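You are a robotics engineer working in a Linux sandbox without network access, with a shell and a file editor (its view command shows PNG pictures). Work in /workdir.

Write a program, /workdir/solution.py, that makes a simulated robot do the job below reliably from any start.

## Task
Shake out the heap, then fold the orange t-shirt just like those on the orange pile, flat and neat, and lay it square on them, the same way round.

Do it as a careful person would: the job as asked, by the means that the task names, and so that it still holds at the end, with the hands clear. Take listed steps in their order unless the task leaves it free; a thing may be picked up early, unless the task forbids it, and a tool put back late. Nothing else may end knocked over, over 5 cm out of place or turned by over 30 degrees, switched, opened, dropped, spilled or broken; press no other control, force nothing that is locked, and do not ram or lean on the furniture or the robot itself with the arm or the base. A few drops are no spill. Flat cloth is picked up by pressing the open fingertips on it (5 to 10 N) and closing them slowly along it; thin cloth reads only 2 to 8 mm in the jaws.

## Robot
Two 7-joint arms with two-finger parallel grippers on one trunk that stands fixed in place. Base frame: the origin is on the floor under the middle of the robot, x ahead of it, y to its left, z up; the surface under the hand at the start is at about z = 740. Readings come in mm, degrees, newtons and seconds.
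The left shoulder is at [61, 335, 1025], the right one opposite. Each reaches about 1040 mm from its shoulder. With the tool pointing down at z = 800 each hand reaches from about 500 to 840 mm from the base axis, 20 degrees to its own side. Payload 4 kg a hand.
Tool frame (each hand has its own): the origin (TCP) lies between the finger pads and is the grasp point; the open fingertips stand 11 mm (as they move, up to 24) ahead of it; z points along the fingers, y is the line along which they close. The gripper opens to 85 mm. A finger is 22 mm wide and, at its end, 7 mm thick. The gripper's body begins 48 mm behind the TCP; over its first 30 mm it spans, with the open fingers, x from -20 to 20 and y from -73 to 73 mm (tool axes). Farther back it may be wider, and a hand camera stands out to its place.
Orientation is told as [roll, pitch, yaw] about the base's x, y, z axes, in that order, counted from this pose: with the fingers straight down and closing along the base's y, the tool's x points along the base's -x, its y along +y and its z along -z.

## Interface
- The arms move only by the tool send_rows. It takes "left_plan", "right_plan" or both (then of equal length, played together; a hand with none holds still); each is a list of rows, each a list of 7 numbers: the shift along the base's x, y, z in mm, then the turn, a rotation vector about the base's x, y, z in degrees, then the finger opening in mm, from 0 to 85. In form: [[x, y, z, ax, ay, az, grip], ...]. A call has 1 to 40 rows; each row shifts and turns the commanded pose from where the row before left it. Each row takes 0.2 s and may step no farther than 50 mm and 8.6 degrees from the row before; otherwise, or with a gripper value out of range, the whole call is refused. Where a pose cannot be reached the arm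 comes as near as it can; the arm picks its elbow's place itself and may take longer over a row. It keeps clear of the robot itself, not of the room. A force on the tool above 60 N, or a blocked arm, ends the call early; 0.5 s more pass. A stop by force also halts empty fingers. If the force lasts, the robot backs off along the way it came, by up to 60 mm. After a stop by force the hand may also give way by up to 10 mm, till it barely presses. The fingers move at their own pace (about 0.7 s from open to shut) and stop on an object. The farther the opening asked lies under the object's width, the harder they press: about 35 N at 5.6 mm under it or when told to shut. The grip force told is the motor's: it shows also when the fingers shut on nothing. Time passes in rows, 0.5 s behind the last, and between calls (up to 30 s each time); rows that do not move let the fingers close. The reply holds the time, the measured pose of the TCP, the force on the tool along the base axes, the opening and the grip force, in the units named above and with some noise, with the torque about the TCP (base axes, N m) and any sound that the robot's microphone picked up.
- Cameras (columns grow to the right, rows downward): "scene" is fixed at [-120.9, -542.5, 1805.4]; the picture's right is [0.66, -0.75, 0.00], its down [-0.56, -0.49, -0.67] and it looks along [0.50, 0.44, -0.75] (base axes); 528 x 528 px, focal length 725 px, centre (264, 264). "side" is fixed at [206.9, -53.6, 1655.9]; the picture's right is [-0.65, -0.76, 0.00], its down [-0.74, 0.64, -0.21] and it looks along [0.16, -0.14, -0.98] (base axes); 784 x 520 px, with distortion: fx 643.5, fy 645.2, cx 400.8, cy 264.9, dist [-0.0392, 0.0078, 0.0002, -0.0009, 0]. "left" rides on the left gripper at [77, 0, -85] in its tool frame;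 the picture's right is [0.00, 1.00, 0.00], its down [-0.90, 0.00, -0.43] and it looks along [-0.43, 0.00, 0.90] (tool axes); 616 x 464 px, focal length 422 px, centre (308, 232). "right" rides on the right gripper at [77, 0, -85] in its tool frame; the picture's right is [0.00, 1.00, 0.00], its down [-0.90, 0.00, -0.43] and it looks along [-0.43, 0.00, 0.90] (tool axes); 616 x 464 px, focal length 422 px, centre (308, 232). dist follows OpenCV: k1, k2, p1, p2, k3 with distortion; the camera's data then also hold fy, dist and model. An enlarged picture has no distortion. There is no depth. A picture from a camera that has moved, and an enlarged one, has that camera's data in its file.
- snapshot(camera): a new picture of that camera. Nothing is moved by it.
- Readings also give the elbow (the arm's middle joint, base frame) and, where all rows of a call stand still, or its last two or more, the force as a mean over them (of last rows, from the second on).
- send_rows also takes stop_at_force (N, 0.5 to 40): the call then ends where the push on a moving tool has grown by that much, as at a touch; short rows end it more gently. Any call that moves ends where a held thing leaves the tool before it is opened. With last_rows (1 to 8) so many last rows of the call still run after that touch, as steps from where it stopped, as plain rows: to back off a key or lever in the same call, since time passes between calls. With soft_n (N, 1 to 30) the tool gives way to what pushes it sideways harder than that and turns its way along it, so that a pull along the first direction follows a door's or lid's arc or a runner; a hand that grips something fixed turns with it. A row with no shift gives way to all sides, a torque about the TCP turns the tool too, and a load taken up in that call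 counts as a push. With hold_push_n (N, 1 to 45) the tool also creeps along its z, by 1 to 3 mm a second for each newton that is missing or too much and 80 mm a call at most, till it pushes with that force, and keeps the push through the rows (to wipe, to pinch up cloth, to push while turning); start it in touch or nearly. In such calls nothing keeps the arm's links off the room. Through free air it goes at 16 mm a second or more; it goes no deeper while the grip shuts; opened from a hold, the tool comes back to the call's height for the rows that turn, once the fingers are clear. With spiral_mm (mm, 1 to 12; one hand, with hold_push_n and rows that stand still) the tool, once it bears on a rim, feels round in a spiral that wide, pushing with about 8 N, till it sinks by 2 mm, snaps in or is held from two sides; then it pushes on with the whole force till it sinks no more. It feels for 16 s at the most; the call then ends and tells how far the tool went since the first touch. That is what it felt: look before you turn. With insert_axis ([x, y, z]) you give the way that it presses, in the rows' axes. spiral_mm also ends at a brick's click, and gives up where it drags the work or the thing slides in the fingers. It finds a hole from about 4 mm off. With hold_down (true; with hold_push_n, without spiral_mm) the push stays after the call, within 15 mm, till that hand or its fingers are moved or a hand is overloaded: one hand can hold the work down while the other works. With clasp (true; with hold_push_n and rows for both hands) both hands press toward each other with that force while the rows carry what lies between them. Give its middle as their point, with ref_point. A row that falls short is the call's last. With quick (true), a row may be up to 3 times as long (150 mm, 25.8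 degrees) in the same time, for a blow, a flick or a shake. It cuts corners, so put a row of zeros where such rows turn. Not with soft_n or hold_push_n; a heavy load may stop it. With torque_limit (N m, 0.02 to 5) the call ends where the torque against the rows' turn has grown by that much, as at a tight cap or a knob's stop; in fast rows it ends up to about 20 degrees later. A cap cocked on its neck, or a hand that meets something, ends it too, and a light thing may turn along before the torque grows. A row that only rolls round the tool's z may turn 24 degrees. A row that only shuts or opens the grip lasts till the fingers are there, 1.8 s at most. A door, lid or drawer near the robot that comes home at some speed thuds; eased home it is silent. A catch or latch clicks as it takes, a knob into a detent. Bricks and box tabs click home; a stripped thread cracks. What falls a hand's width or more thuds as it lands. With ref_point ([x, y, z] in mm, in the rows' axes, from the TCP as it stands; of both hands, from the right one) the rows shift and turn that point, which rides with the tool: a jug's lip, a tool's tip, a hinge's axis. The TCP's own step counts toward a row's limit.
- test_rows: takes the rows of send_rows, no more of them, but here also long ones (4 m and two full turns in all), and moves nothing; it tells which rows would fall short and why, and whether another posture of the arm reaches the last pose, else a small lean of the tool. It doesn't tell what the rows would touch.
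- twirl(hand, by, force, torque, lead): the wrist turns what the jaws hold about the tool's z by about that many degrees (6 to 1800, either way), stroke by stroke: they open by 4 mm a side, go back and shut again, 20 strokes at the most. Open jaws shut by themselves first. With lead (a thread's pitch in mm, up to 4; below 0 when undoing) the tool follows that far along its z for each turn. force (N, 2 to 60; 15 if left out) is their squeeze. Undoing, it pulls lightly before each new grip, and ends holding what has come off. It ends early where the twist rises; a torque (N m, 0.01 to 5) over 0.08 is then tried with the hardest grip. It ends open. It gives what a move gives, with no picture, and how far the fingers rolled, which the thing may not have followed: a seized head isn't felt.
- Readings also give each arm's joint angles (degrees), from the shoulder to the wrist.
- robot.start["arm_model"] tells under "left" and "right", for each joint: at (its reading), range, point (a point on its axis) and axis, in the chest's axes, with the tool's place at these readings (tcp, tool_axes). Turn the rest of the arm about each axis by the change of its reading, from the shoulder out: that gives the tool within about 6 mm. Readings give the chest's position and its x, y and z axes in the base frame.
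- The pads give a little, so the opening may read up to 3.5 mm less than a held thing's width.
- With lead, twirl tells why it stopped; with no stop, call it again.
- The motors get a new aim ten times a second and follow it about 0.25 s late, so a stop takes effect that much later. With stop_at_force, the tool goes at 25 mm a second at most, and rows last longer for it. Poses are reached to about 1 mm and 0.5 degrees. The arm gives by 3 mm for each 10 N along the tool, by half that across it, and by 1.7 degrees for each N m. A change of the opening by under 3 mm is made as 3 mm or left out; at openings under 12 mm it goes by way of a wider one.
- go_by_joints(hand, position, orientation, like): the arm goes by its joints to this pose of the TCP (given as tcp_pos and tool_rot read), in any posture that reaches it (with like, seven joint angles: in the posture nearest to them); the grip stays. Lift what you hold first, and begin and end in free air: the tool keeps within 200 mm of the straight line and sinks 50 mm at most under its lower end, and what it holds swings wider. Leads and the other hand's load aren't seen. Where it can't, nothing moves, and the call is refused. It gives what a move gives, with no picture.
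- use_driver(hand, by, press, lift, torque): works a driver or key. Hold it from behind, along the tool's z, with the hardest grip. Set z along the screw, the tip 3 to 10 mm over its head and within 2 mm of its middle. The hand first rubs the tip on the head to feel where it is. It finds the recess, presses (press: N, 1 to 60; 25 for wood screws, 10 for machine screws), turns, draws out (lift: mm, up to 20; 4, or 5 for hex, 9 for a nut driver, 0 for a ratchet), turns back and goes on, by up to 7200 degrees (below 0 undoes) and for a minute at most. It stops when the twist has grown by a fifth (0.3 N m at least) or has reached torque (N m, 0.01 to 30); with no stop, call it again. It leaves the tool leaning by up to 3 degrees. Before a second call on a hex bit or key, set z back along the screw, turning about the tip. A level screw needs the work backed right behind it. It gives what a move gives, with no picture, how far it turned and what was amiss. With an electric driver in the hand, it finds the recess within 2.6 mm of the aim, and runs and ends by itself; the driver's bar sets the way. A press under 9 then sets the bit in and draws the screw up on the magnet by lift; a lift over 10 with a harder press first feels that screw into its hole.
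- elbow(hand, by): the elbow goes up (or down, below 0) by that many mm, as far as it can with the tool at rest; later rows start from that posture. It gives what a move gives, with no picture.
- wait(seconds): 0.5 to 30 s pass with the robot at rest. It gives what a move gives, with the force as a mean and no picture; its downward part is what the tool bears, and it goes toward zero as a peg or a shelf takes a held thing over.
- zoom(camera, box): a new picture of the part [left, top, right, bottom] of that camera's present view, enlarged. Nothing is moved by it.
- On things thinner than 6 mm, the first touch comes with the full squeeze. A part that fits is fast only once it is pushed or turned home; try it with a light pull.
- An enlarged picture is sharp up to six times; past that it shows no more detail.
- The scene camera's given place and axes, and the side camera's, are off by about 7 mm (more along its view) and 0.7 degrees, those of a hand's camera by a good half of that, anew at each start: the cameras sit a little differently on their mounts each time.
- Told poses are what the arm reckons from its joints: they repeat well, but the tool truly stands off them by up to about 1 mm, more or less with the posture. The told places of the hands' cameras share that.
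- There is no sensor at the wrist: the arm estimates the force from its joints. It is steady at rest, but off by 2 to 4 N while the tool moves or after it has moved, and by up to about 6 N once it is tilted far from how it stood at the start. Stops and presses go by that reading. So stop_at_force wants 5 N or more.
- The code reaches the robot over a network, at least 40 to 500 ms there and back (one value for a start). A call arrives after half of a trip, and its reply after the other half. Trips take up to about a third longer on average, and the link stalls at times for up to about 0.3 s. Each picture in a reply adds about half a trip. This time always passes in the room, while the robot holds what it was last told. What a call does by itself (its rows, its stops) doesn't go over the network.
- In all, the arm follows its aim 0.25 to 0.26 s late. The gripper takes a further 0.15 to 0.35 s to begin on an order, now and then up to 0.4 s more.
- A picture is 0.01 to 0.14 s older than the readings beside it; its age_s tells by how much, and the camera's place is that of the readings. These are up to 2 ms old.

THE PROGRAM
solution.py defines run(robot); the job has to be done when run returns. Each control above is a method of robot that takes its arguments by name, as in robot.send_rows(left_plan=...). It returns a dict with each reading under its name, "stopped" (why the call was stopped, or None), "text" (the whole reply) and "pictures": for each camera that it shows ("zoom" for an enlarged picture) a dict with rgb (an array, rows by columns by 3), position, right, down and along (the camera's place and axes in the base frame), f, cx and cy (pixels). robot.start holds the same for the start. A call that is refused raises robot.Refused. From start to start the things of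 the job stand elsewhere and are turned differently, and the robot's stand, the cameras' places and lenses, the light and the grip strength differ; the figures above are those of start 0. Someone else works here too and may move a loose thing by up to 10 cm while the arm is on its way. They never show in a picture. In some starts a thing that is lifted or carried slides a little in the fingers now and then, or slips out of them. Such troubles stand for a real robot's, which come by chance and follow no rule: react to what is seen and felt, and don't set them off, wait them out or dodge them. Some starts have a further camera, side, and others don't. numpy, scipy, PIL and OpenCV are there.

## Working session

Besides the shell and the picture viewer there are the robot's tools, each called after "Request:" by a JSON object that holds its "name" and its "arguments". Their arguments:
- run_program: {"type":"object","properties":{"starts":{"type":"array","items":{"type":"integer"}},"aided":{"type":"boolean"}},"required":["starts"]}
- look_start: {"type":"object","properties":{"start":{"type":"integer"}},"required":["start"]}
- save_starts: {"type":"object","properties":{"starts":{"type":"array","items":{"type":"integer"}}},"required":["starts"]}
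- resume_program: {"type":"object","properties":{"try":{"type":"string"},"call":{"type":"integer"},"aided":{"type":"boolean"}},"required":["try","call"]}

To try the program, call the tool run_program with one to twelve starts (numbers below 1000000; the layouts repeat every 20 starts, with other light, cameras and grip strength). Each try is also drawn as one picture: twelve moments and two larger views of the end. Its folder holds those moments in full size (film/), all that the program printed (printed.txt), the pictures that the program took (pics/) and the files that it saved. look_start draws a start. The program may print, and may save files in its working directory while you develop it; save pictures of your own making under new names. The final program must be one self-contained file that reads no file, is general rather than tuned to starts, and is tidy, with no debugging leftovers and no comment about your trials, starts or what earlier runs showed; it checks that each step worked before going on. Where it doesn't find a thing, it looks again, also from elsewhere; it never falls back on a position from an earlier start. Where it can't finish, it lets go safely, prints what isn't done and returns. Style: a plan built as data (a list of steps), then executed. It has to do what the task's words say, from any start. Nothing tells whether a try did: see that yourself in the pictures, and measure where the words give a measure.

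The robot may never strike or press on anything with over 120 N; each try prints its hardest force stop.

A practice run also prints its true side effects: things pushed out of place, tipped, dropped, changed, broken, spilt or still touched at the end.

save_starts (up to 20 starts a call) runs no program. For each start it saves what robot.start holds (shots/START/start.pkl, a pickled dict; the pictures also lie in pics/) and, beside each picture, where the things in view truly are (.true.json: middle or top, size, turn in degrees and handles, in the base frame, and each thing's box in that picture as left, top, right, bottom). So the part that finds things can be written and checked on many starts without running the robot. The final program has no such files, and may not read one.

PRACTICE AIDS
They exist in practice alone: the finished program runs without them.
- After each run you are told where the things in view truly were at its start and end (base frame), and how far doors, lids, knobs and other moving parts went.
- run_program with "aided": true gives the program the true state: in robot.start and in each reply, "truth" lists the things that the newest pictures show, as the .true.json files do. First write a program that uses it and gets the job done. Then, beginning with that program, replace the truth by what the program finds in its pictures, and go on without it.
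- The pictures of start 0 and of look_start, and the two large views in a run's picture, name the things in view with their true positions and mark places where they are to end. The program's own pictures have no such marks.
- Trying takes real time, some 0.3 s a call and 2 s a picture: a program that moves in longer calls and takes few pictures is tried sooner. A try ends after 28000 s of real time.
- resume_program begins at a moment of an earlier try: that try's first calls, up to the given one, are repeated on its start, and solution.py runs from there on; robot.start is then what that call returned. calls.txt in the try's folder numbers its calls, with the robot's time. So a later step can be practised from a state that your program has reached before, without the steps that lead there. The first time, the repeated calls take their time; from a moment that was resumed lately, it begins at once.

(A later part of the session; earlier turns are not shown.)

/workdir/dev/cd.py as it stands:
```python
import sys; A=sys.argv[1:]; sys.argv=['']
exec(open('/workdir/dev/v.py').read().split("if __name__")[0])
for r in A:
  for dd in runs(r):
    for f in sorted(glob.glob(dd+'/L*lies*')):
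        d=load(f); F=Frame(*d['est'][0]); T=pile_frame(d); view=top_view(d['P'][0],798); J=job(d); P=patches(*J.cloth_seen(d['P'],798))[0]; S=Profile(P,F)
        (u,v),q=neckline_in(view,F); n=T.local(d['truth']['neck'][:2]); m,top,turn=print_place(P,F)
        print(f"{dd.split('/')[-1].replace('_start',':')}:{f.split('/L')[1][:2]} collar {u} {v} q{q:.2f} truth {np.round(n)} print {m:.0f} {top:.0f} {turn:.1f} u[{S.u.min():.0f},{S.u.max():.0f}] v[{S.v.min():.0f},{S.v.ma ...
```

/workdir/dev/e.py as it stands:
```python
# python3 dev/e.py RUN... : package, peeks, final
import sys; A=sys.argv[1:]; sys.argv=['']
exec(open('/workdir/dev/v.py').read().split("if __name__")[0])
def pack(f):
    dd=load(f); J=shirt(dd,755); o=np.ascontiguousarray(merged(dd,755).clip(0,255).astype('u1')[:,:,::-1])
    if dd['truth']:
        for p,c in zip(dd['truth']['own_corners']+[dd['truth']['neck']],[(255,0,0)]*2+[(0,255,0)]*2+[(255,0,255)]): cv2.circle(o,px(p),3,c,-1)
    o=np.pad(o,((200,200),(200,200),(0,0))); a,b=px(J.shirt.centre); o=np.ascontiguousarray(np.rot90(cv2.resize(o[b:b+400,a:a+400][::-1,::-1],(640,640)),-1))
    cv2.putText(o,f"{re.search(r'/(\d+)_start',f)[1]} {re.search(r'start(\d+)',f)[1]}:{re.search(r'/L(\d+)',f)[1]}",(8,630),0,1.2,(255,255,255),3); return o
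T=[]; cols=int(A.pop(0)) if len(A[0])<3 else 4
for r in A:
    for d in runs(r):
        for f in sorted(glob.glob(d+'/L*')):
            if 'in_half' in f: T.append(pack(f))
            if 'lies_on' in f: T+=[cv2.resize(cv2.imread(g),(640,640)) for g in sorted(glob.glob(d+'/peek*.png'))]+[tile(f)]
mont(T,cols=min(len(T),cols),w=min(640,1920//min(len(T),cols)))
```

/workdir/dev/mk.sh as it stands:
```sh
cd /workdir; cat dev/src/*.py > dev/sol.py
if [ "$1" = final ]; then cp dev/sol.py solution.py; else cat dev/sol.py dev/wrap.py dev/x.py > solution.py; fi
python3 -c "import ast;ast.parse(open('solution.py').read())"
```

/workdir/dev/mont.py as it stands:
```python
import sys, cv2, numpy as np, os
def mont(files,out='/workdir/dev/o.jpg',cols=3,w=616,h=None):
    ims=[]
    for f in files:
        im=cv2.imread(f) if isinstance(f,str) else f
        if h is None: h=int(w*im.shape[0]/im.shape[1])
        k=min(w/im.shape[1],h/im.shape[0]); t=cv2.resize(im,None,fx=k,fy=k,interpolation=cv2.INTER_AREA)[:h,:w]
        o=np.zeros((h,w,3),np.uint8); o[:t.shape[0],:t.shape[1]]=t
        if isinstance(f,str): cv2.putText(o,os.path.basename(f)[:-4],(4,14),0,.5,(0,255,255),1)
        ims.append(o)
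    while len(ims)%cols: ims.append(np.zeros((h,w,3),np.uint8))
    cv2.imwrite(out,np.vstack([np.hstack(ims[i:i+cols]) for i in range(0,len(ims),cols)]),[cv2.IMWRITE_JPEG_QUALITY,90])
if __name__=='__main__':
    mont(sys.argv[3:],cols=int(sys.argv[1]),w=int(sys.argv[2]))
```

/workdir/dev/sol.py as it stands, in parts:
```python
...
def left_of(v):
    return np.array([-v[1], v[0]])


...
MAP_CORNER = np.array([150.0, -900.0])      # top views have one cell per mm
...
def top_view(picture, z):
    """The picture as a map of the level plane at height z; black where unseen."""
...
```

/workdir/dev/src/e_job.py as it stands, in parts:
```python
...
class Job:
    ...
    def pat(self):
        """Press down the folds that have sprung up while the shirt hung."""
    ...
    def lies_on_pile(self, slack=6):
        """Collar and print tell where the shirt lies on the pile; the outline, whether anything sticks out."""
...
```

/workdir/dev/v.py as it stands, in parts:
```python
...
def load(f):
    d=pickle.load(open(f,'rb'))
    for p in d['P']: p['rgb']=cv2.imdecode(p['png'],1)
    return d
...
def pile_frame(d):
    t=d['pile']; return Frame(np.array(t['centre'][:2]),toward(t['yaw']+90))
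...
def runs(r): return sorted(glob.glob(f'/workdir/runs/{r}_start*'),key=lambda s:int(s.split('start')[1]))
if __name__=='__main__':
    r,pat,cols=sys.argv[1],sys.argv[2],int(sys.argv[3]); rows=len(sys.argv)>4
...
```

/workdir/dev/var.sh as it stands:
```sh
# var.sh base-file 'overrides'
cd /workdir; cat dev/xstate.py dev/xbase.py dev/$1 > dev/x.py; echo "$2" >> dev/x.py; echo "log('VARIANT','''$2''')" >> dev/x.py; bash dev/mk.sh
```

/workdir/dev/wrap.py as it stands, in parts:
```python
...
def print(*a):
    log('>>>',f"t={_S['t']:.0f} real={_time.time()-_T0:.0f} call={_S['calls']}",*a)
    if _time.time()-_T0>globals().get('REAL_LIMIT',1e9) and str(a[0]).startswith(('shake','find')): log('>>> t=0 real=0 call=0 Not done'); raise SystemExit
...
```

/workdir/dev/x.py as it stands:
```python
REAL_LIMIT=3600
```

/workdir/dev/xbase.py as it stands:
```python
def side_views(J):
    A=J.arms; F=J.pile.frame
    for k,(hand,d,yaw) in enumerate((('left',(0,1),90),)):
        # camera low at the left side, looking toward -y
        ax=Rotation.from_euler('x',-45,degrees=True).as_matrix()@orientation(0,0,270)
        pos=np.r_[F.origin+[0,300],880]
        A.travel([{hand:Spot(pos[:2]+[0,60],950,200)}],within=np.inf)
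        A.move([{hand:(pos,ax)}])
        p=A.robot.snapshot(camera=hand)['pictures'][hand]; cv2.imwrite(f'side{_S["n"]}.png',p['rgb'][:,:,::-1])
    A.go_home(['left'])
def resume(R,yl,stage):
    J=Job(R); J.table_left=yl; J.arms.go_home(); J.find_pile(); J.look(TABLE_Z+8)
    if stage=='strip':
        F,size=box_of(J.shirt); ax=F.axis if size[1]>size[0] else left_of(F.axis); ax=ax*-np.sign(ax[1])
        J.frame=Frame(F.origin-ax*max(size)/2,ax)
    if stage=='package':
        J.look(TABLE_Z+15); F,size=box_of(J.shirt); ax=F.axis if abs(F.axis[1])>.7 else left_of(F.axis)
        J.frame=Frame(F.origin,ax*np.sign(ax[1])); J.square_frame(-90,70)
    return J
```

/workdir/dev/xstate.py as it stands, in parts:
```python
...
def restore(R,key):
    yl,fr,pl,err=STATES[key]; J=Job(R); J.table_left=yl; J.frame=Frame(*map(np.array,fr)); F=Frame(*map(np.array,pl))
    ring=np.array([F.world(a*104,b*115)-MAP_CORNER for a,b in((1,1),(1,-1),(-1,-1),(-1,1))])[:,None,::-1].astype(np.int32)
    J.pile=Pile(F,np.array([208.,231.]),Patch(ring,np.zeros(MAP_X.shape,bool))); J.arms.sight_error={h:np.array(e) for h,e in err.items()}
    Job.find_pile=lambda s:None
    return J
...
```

View /workdir/dev/o.jpg

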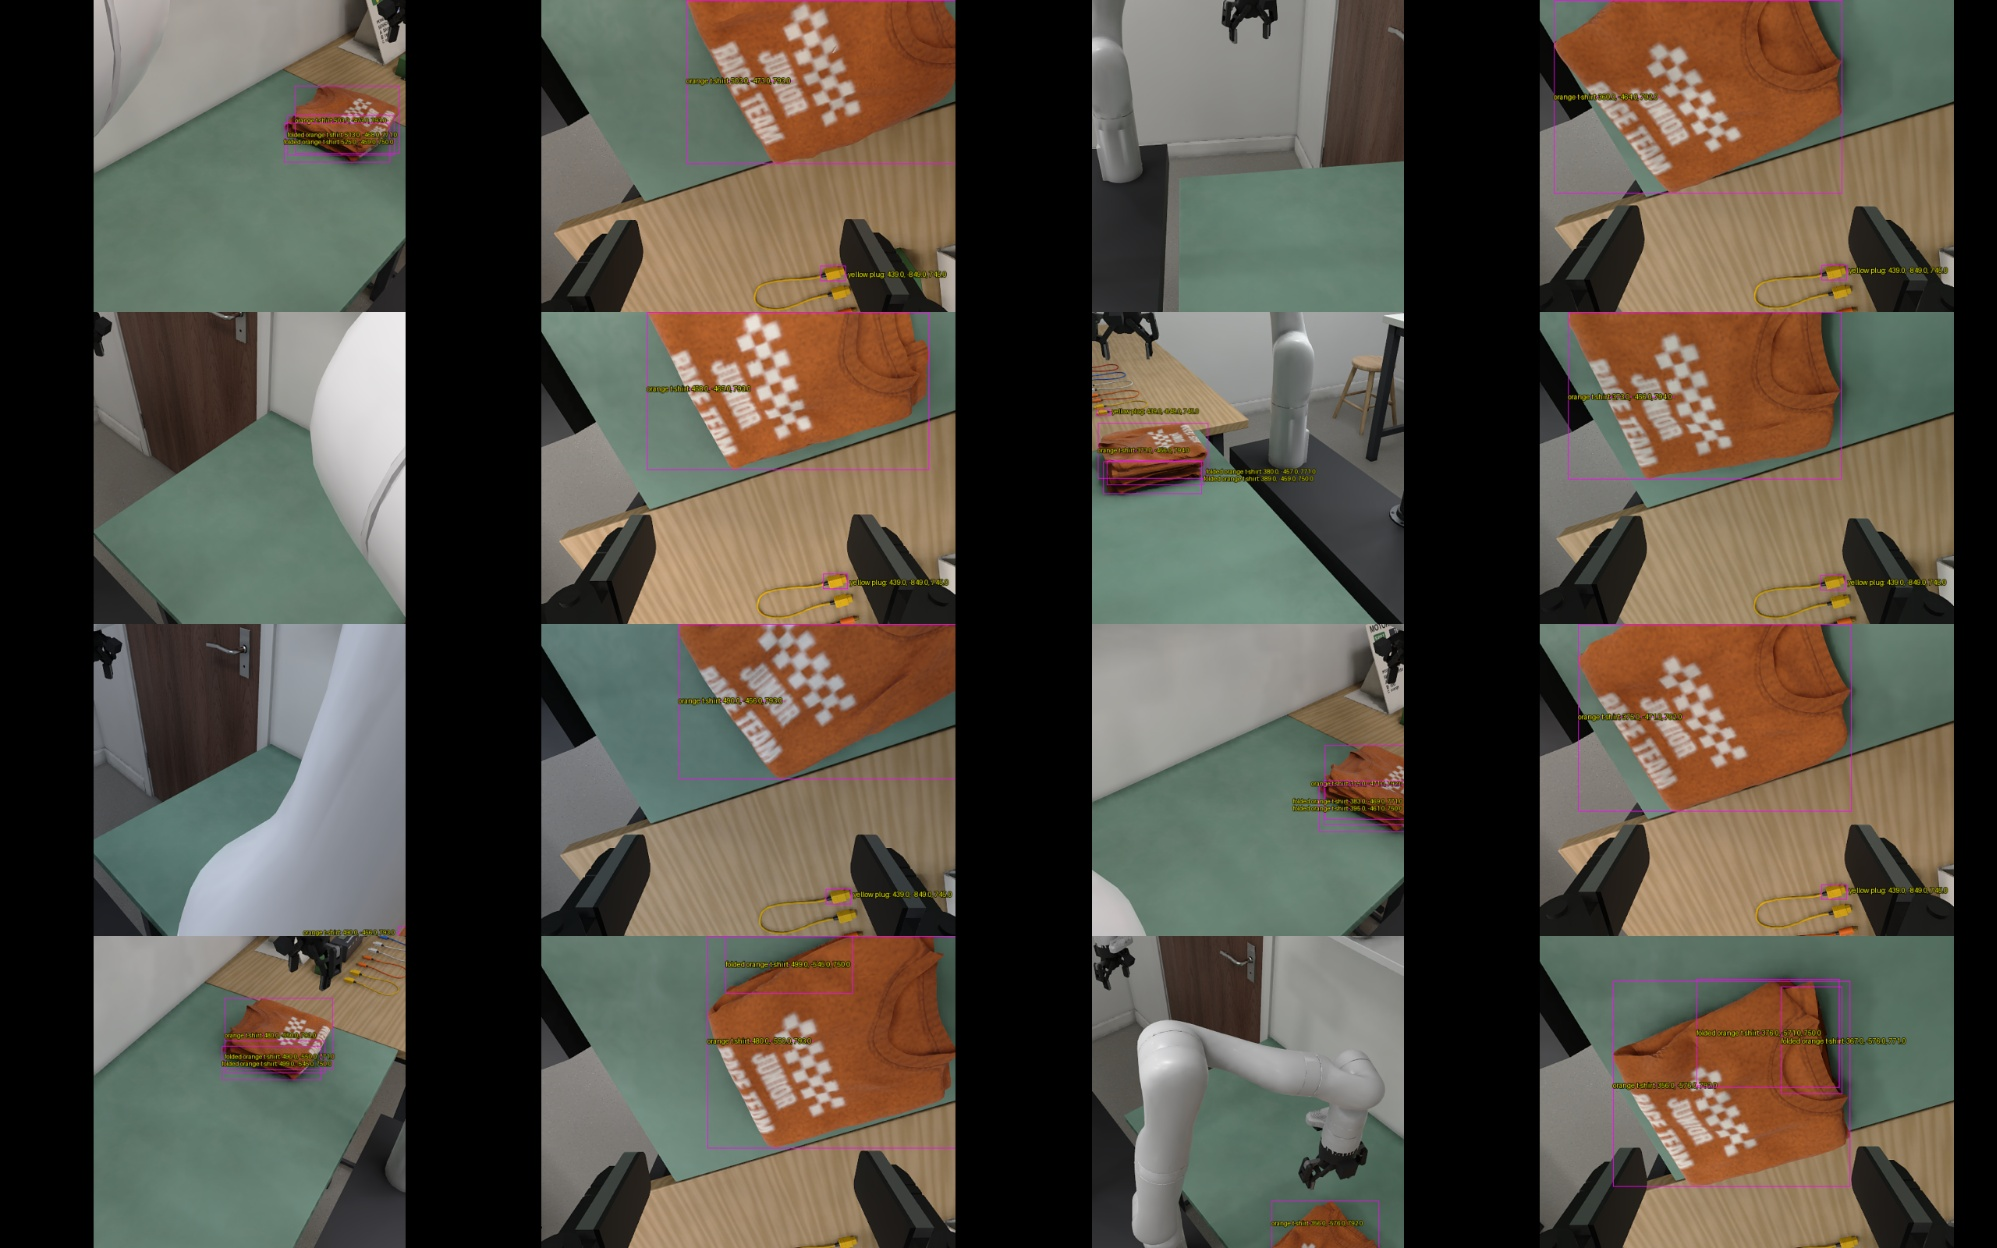

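```bash
cd /workdir && cat > dev/co.py <<'E'
import sys; A=sys.argv[1:]; sys.argv=['']
exec(open('/workdir/dev/v.py').read().split("if __name__")[0])
T=[]
for r in A:
  for dd in runs(r):
    fs=sorted(glob.glob(dd+'/L*lies*'))[-2:]
    if len(fs)<2: continue
    for f in fs:
        d=load(f); F=pile_frame(d); view=top_view(d['P'][0],798)
        U,V=np.meshgrid(np.arange(-130,130,.5),np.arange(10,-140,-.5)); W=F.origin+U[...,None]*-left_of(F.axis)+V[...,None]*F.axis-MAP_CORNER
        o=cv2.remap(view,W[...,1].astype('f4'),W[...,0].astype('f4'),1); o=np.ascontiguousarray(((o-20)*1.5).clip(0,255).astype('u1')[:,:,::-1])
        cv2.putText(o,f"{re.search(r'start(\d+)',f)[1]}:{re.search(r'/L(\d+)',f)[1]} {d['truth']['top_z']:.0f}",(8,22),0,.7,(255,255,255),2); T.append(o)
mont(T,cols=4,w=480)
E
python3 dev/co.py 057; grep -h "stack" runs/057_start138/log.txt runs/057_start129/log.txt| grep -v "look_down\|go_home\|TRUTH" | cut -c1-300
```

```text
#366  travel<close_on<pinch<stack t=990.9 r=2980  | l [402 -78 785] [   0   30 -177] F[-1.2, -1.3, -0.6] w44.8 j[  68   45    3  104   56   32 -118] | r [574 -72 788] [   0    0 -176] F[-2.3, 0.1, 0.1] w44.8 j[ 32  51  10  77 -10  53 -16] 
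#367  sink<close_on<pinch<stack t=992.6 r=2989  | l [402 -79 772] [   0   30 -177] F[-1.3, -1.3, 1.1] w45.1 j[  69   46    4  104   57   30 -120] | r [573 -71 774] [   0    0 -176] F[0.2, 0.2, 2.0] w45.1 j[ 32  52   9  78 -10  51 -16] 
#368  close_on<pinch<stack t=996.5 r=3015  | l [404 -58 772] [   0   30 -177] F[-2.4, 0.0, 8.7] w8.4 j[  69   45    7  108   59   27 -122] | r [573 -50 773] [   0    0 -176] F[0.0, 0.3, 7.9] w8.4 j[ 34  53  10  75 -10  52 -18] 
#369  travel<stack t=1005.9 r=3072  | l [ 488 -477 1034] [-16  50  81] F[-0.3, -2.1, -3.0] w7.3 j[ 47  66 -48  28  30  43  29] | r [ 495 -654 1048] [-2  1 91] F[-1.0, 1.3, 0.3] w7.6 j[-19  33  35  64 -19  85 -38] 
#370  travel<stack t=1011.3 r=3111  | l [ 278 -489  820] [ 17  32 101] F[0.6, -0.8, -2.2] w7.3 j[ 57  78 -48  32  26  50  13] | r [ 274 -660  825] [ 0  0 92] F[-0.1, 0.0, 1.5] w7.6 j[-35  32  31 115 -25  40  -6] 
#371  set_grip<let_go<stack t=1013.4 r=3125  | l [ 278 -489  820] [ 17  32 101] F[-0.1, -0.5, -1.6] w16.0 j[ 57  78 -48  32  26  50  13] | r [ 274 -661  824] [ 0  0 92] F[0.5, 0.5, 1.2] w15.7 j[-35  32  31 115 -25  40  -6] 
#372  let_go<stack t=1016.2 r=3134  | l [ 268 -464  937] [ 17  32 101] F[-0.8, -0.8, -3.0] w45.1 j[ 55  67 -50  37  26  56   8] | r [ 257 -662  950] [ 0  0 92] F[-1.2, 0.5, -0.2] w44.8 j[-30  19  38 107 -13  59 -14] 
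>>> t=1032 real=3141 call=379 stack: done
#219  travel<close_on<pinch<stack t=556.9 r=1635  | l [410 -82 786] [   0   30 -177] F[2.8, 0.0, -0.9] w44.9 j[  65   45    0  103   57   34 -117] | r [580 -71 787] [   0    0 -177] F[-2.1, -0.5, 0.7] w45.1 j[ 29  52   5  76  -4  53 -20] 
#220  sink<close_on<pinch<stack t=558.7 r=1646  | l [410 -81 770] [   0   30 -177] F[2.9, 0.7, 1.5] w44.9 j[  66   47    1  103   58   32 -119] | r [580 -71 772] [   0    0 -177] F[-2.2, -0.9, 2.6] w45.1 j[ 29  53   4  76  -4  51 -20] 
#221  close_on<pinch<stack t=562.7 r=1674  | l [413 -61 771] [   0   30 -177] F[2.3, 1.7, 12.5] w7.6 j[  66   46    4  107   61   29 -122] | r [582 -52 774] [   0    0 -176] F[-2.2, -3.3, 9.4] w7.2 j[ 31  54   5  74  -4  53 -22] 
#222  travel<stack t=571.6 r=1737  | l [ 562 -436 1022] [-27  49  66] F[2.1, 1.3, -3.1] w6.8 j[ 40  69 -49  27  20  42  52] | r [ 542 -610 1034] [-11   4  83] F[-1.4, 0.7, 0.4] w6.8 j[-13  28  29  76 -16  68 -54] 
#223  travel<stack t=572.6 r=1743  | l [ 566 -462 1020] [-33  52  62] F[2.8, 1.3, -3.4] w6.8 j[ 42  71 -50  24  20  38  54] | r [ 547 -636 1033] [-12   5  84] F[-1.7, 0.1, -0.9] w6.8 j[-16  29  29  74 -17  68 -51] 
#224  travel<stack t=576.7 r=1773  | l [ 365 -448  819] [16 36 93] F[-0.2, 3.0, -0.4] w6.8 j[ 49  80 -49  28  16  56  36] | r [ 342 -618  824] [ 0  0 84] F[0.2, -0.6, 1.5] w6.8 j[-27  32  26 113 -22  39 -29] 
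#225  set_grip<let_go<stack t=578.3 r=1784  | l [ 366 -446  819] [16 36 93] F[-0.4, 2.6, -1.1] w16.1 j[ 48  80 -49  28  16  56  36] | r [ 342 -618  824] [ 0  0 84] F[-0.5, -1.3, 0.8] w16.8 j[-27  32  26 114 -22  39 -29] 
#226  let_go<stack t=581.2 r=1794  | l [ 359 -419  934] [16 36 93] F[1.2, 1.3, -0.2] w44.9 j[ 45  69 -50  34  16  60  30] | r [ 325 -616  949] [ 0  0 84] F[-1.3, -1.3, -1.3] w44.9 j[-22  18  33 106 -12  58 -36] 
>>> t=597 real=1803 call=233 stack: the collar or the print does not show
```

View /workdir/dev/o.jpg

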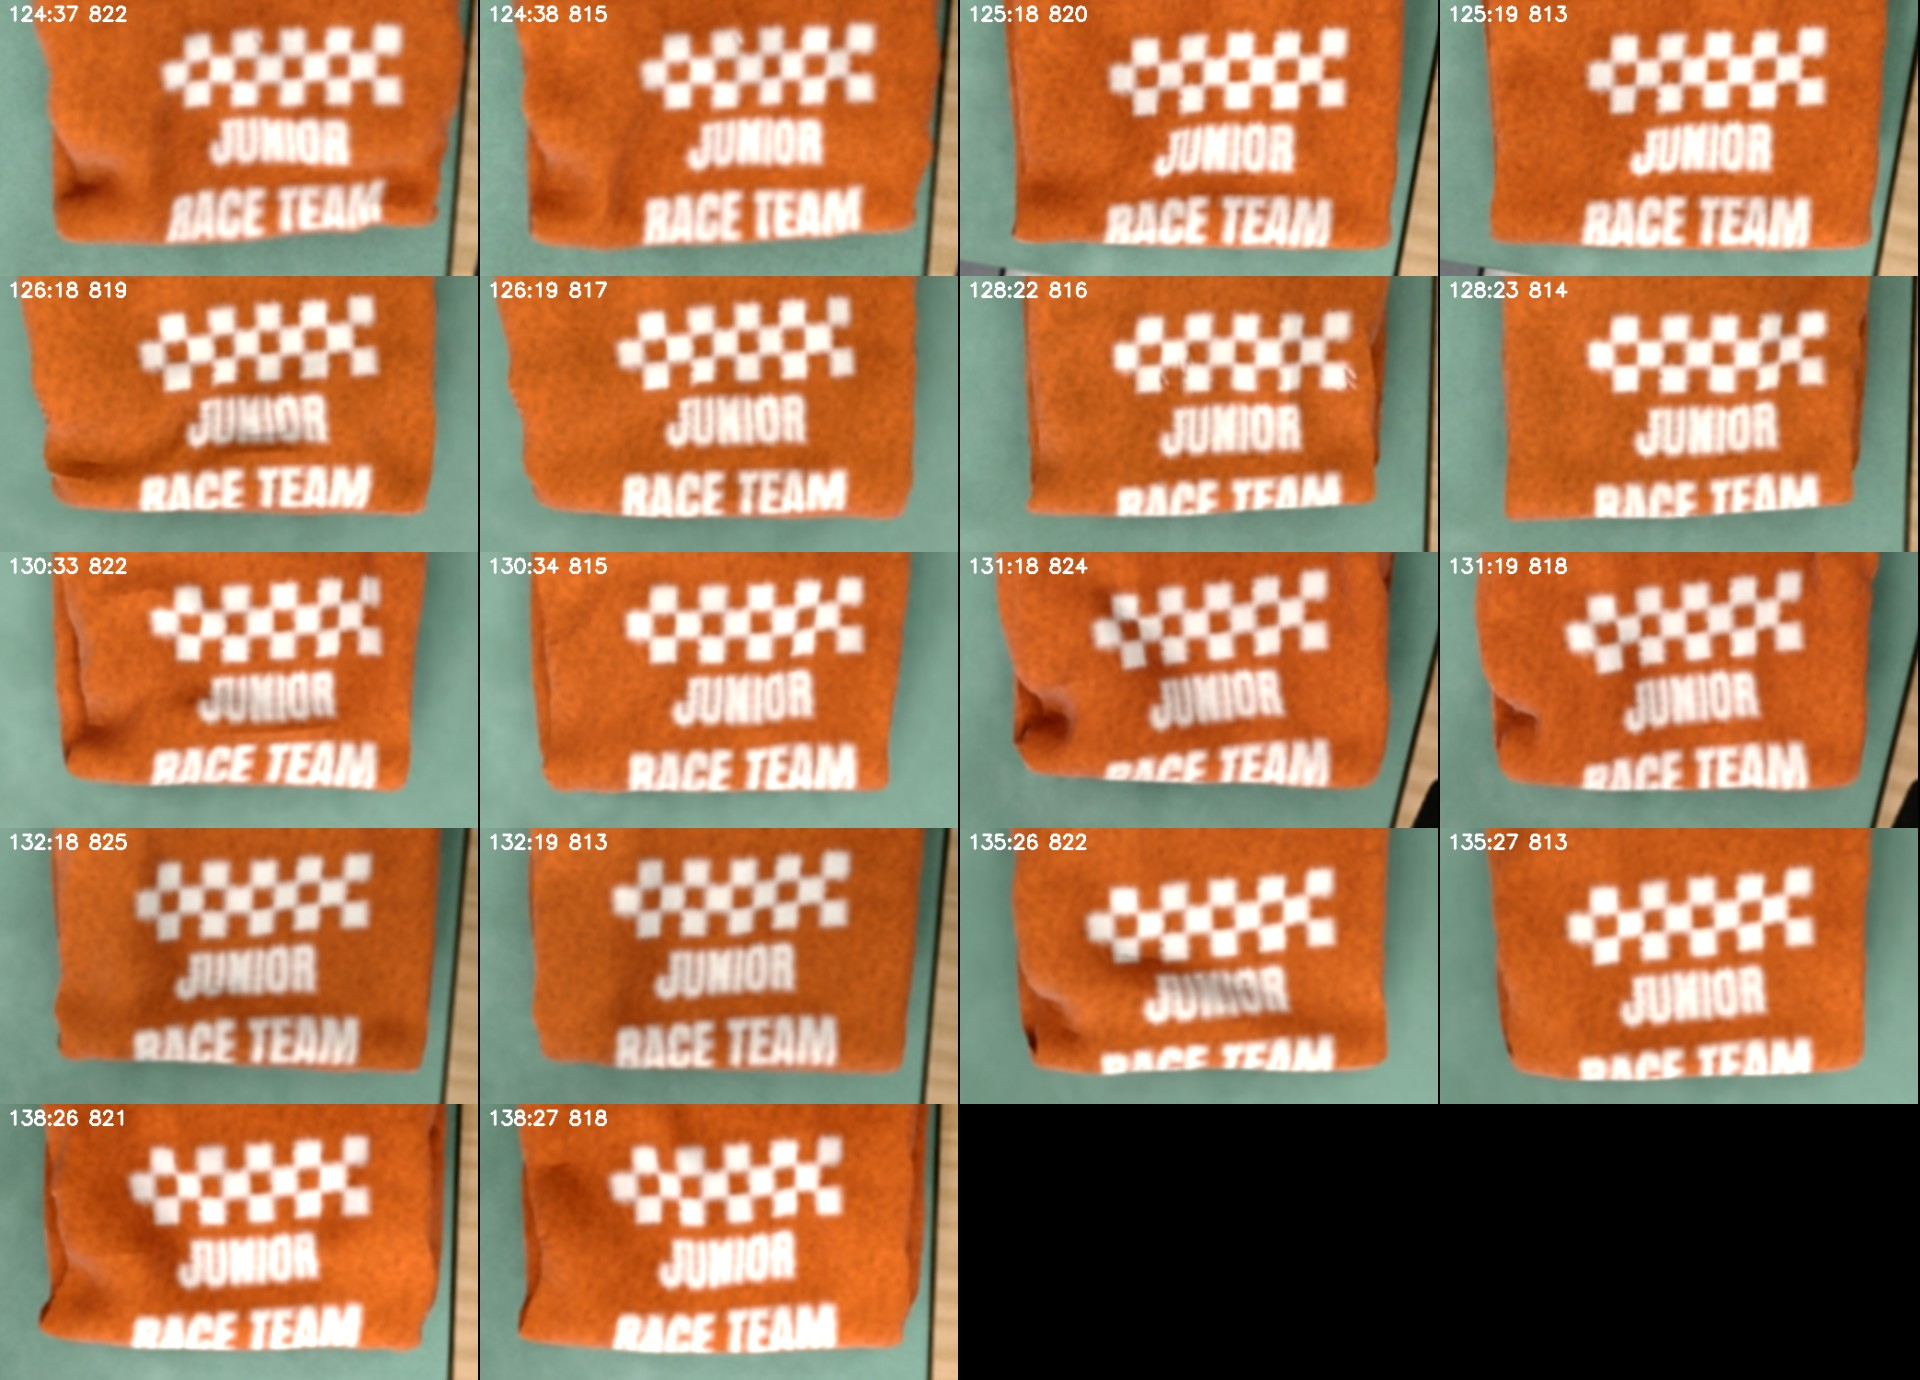

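```bash
cd /workdir && python3 - <<'E'
import pickle,glob,numpy as np
d=pickle.load(open(sorted(glob.glob('runs/057_start131/L*lies*'))[-1],'rb'))
st=(d['yl'],([0,0],[0,-1]),tuple(np.round(a,5).tolist() for a in d['est'][0]),{h:np.round(e,2).tolist() for h,e in d['err'].items()})
open('dev/xp.py','w').write(f"STATES['s131']={st!r}\n"+'''
def _run(R):
    global PATS
    J=restore(R,'s131'); J.shirt=namedtuple('S','printed')(np.zeros((2000,2)))
    for group in GROUPS:
        PATS=group; J.pat(); print('PROBE',group,J.lies_on_pile(0),_S['truth']['top_z'],'x')
''')
E
bash dev/var.sh xp.py 'GROUPS=[[(-82,-58,0,18)],[(-30,-10,0,60),(30,-10,0,60)],[(-82,0,0,18),(82,0,0,18),(82,-58,0,18)],[(-82,55,0,18),(82,55,0,18),(0,35,90,85)],[(-35,-100,90,40),(35,-100,90,40)]]'
```

```text
(no output)
```

Request:
{"name": "resume_program", "arguments": {"try": "057_start131", "call": 227, "aided": true}}

```text
start 131: the program ran to its end; ended at 749 s after 57 calls; force stops 0; side effects: none; picture: runs/058_start131/film.png
truly, at the start (base frame, mm): orange t-shirt middle [418.0, -38.0, 775.0], its own corners (two of the hem, then the upper outer ends) [[499.0, -42.0, 742.0], [423.0, -61.0, 741.0], [401.0, 60.0, 741.0], [479.0, -111.0, 743.0]], the middle of its top edge [327.0, 15.0, 741.0], 17% lying open; folded orange t-shirt middle [498.0, -453.0, 771.0], turned -76.0 degrees; folded orange t-shirt middle [508.0, -440.0, 750.0], turned -78.0 degrees
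truly, at the end (base frame, mm): orange t-shirt middle [490.0, -456.0, 792.0], its own corners (two of the hem, then the upper outer ends) [[602.0, -403.0, 791.0], [612.0, -480.0, 783.0], [540.0, -426.0, 787.0], [484.0, -480.0, 792.0]], the middle of its top edge [604.0, -409.0, 793.0], 28% lying open; folded orange t-shirt middle [498.0, -453.0, 771.0], turned -76.0 degrees; folded orange t-shirt middle [508.0, -440.0, 750.0], turned -78.0 degrees; yellow plug middle [439.0, -849.0, 745.0], turned -90.0 degrees
truly, parts that move: door lever turns from 0 (shut) to 40 (open) degrees: -0 at the start, -0 to -0 on the way, -0 at the end
t 748.6
```

```bash
cd /workdir; grep -h 'PROBE\|Error' runs/058*/log.txt; python3 dev/cd.py 058; grep -h "sink" runs/058*/log.txt | cut -c1-120; python3 dev/e.py 5 058
```

```text
>>> t=634 real=1278 call=9 PROBE [(-82, -58, 0, 18)] None 817.0 x
>>> t=659 real=1310 call=20 PROBE [(-30, -10, 0, 60), (30, -10, 0, 60)] None 817.0 x
>>> t=690 real=1353 call=33 PROBE [(-82, 0, 0, 18), (82, 0, 0, 18), (82, -58, 0, 18)] None 818.0 x
>>> t=723 real=1398 call=46 PROBE [(-82, 55, 0, 18), (82, 55, 0, 18), (0, 35, 90, 85)] None 818.0 x
>>> t=749 real=1428 call=57 PROBE [(-35, -100, 90, 40), (35, -100, 90, 40)] None 815.0 x
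058:131:01 collar -10 106 q2.30 truth [-17. 113.] print 5 -5 2.4 u[-111,113] v[-119,124] crease 126 esterr [-0.  1.] 0.0 top 817
058:131:02 collar -12 108 q2.15 truth [-17. 113.] print 5 -5 2.1 u[-111,113] v[-119,123] crease 83 esterr [-0.  1.] 0.0 top 817
058:131:03 collar -10 106 q2.33 truth [-16. 113.] print 5 -6 2.2 u[-109,114] v[-120,123] crease 107 esterr [-0.  1.] 0.0 top 818
058:131:04 collar -12 108 q2.33 truth [-16. 113.] print 4 -6 2.2 u[-110,113] v[-120,123] crease 0 esterr [-0.  1.] 0.0 top 818
058:131:05 collar -12 108 q2.27 truth [-17. 113.] print 4 -6 2.2 u[-110,113] v[-121,124] crease 0 esterr [-0.  1.] 0.0 top 815
#2  sink<pat t=620.3 r=1268  | r [ 424 -387  817] [  0   0 -76] F[-1.7, -1.7, 2.4] w17.6 j[-20  30 -14 119  14  32  99] 
#11  sink<pat t=640.1 r=1287  | r [ 482 -426  809] [  0   0 -76] F[-0.9, -0.7, 3.3] w60.0 j[-24  36 -16 107  16  38 102]
#13  sink<pat t=645.3 r=1299  | r [ 497 -484  809] [  0   0 -76] F[-1.0, 0.1, 3.8] w60.0 j[-31  40 -17 101  16  42 110] 
#22  sink<pat t=665.0 r=1318  | r [ 480 -373  815] [  0   0 -76] F[-1.2, -0.8, 3.9] w18.4 j[-21  36 -22 108  20  40  91]
#24  sink<pat t=671.1 r=1332  | r [ 518 -531  815] [  0   0 -76] F[-0.7, -0.8, 3.6] w18.4 j[-37  43 -22  93  21  48 111]
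#26  sink<pat t=676.8 r=1343  | r [ 462 -548  815] [  0   0 -76] F[-1.3, -1.6, 2.8] w18.4 j[-43  39 -23 102  21  43 114]
#35  sink<pat t=697.0 r=1361  | r [ 533 -359  815] [  0   0 -76] F[-0.9, -1.5, 3.1] w18.4 j[-22  42 -28  98  26  46  85]
#37  sink<pat t=702.4 r=1374  | r [ 572 -519  815] [  0   0 -76] F[0.3, -0.5, 3.8] w18.4 j[-36  49 -28  83  26  55 105] 
#39  sink<pat t=709.9 r=1387  | r [ 532 -444  801] [   0    0 -166] F[-0.5, -0.5, 2.5] w85.2 j[-18  41  -6  97   6  43  
#48  sink<pat t=729.8 r=1407  | r [ 394 -442  816] [   0    0 -166] F[-0.9, -0.5, 4.0] w40.4 j[-27  28 -10 122   9  31  
#50  sink<pat t=734.8 r=1418  | r [ 410 -511  812] [   0    0 -166] F[-1.5, -0.6, 4.3] w40.4 j[-34  32  -9 115   9  34  
```

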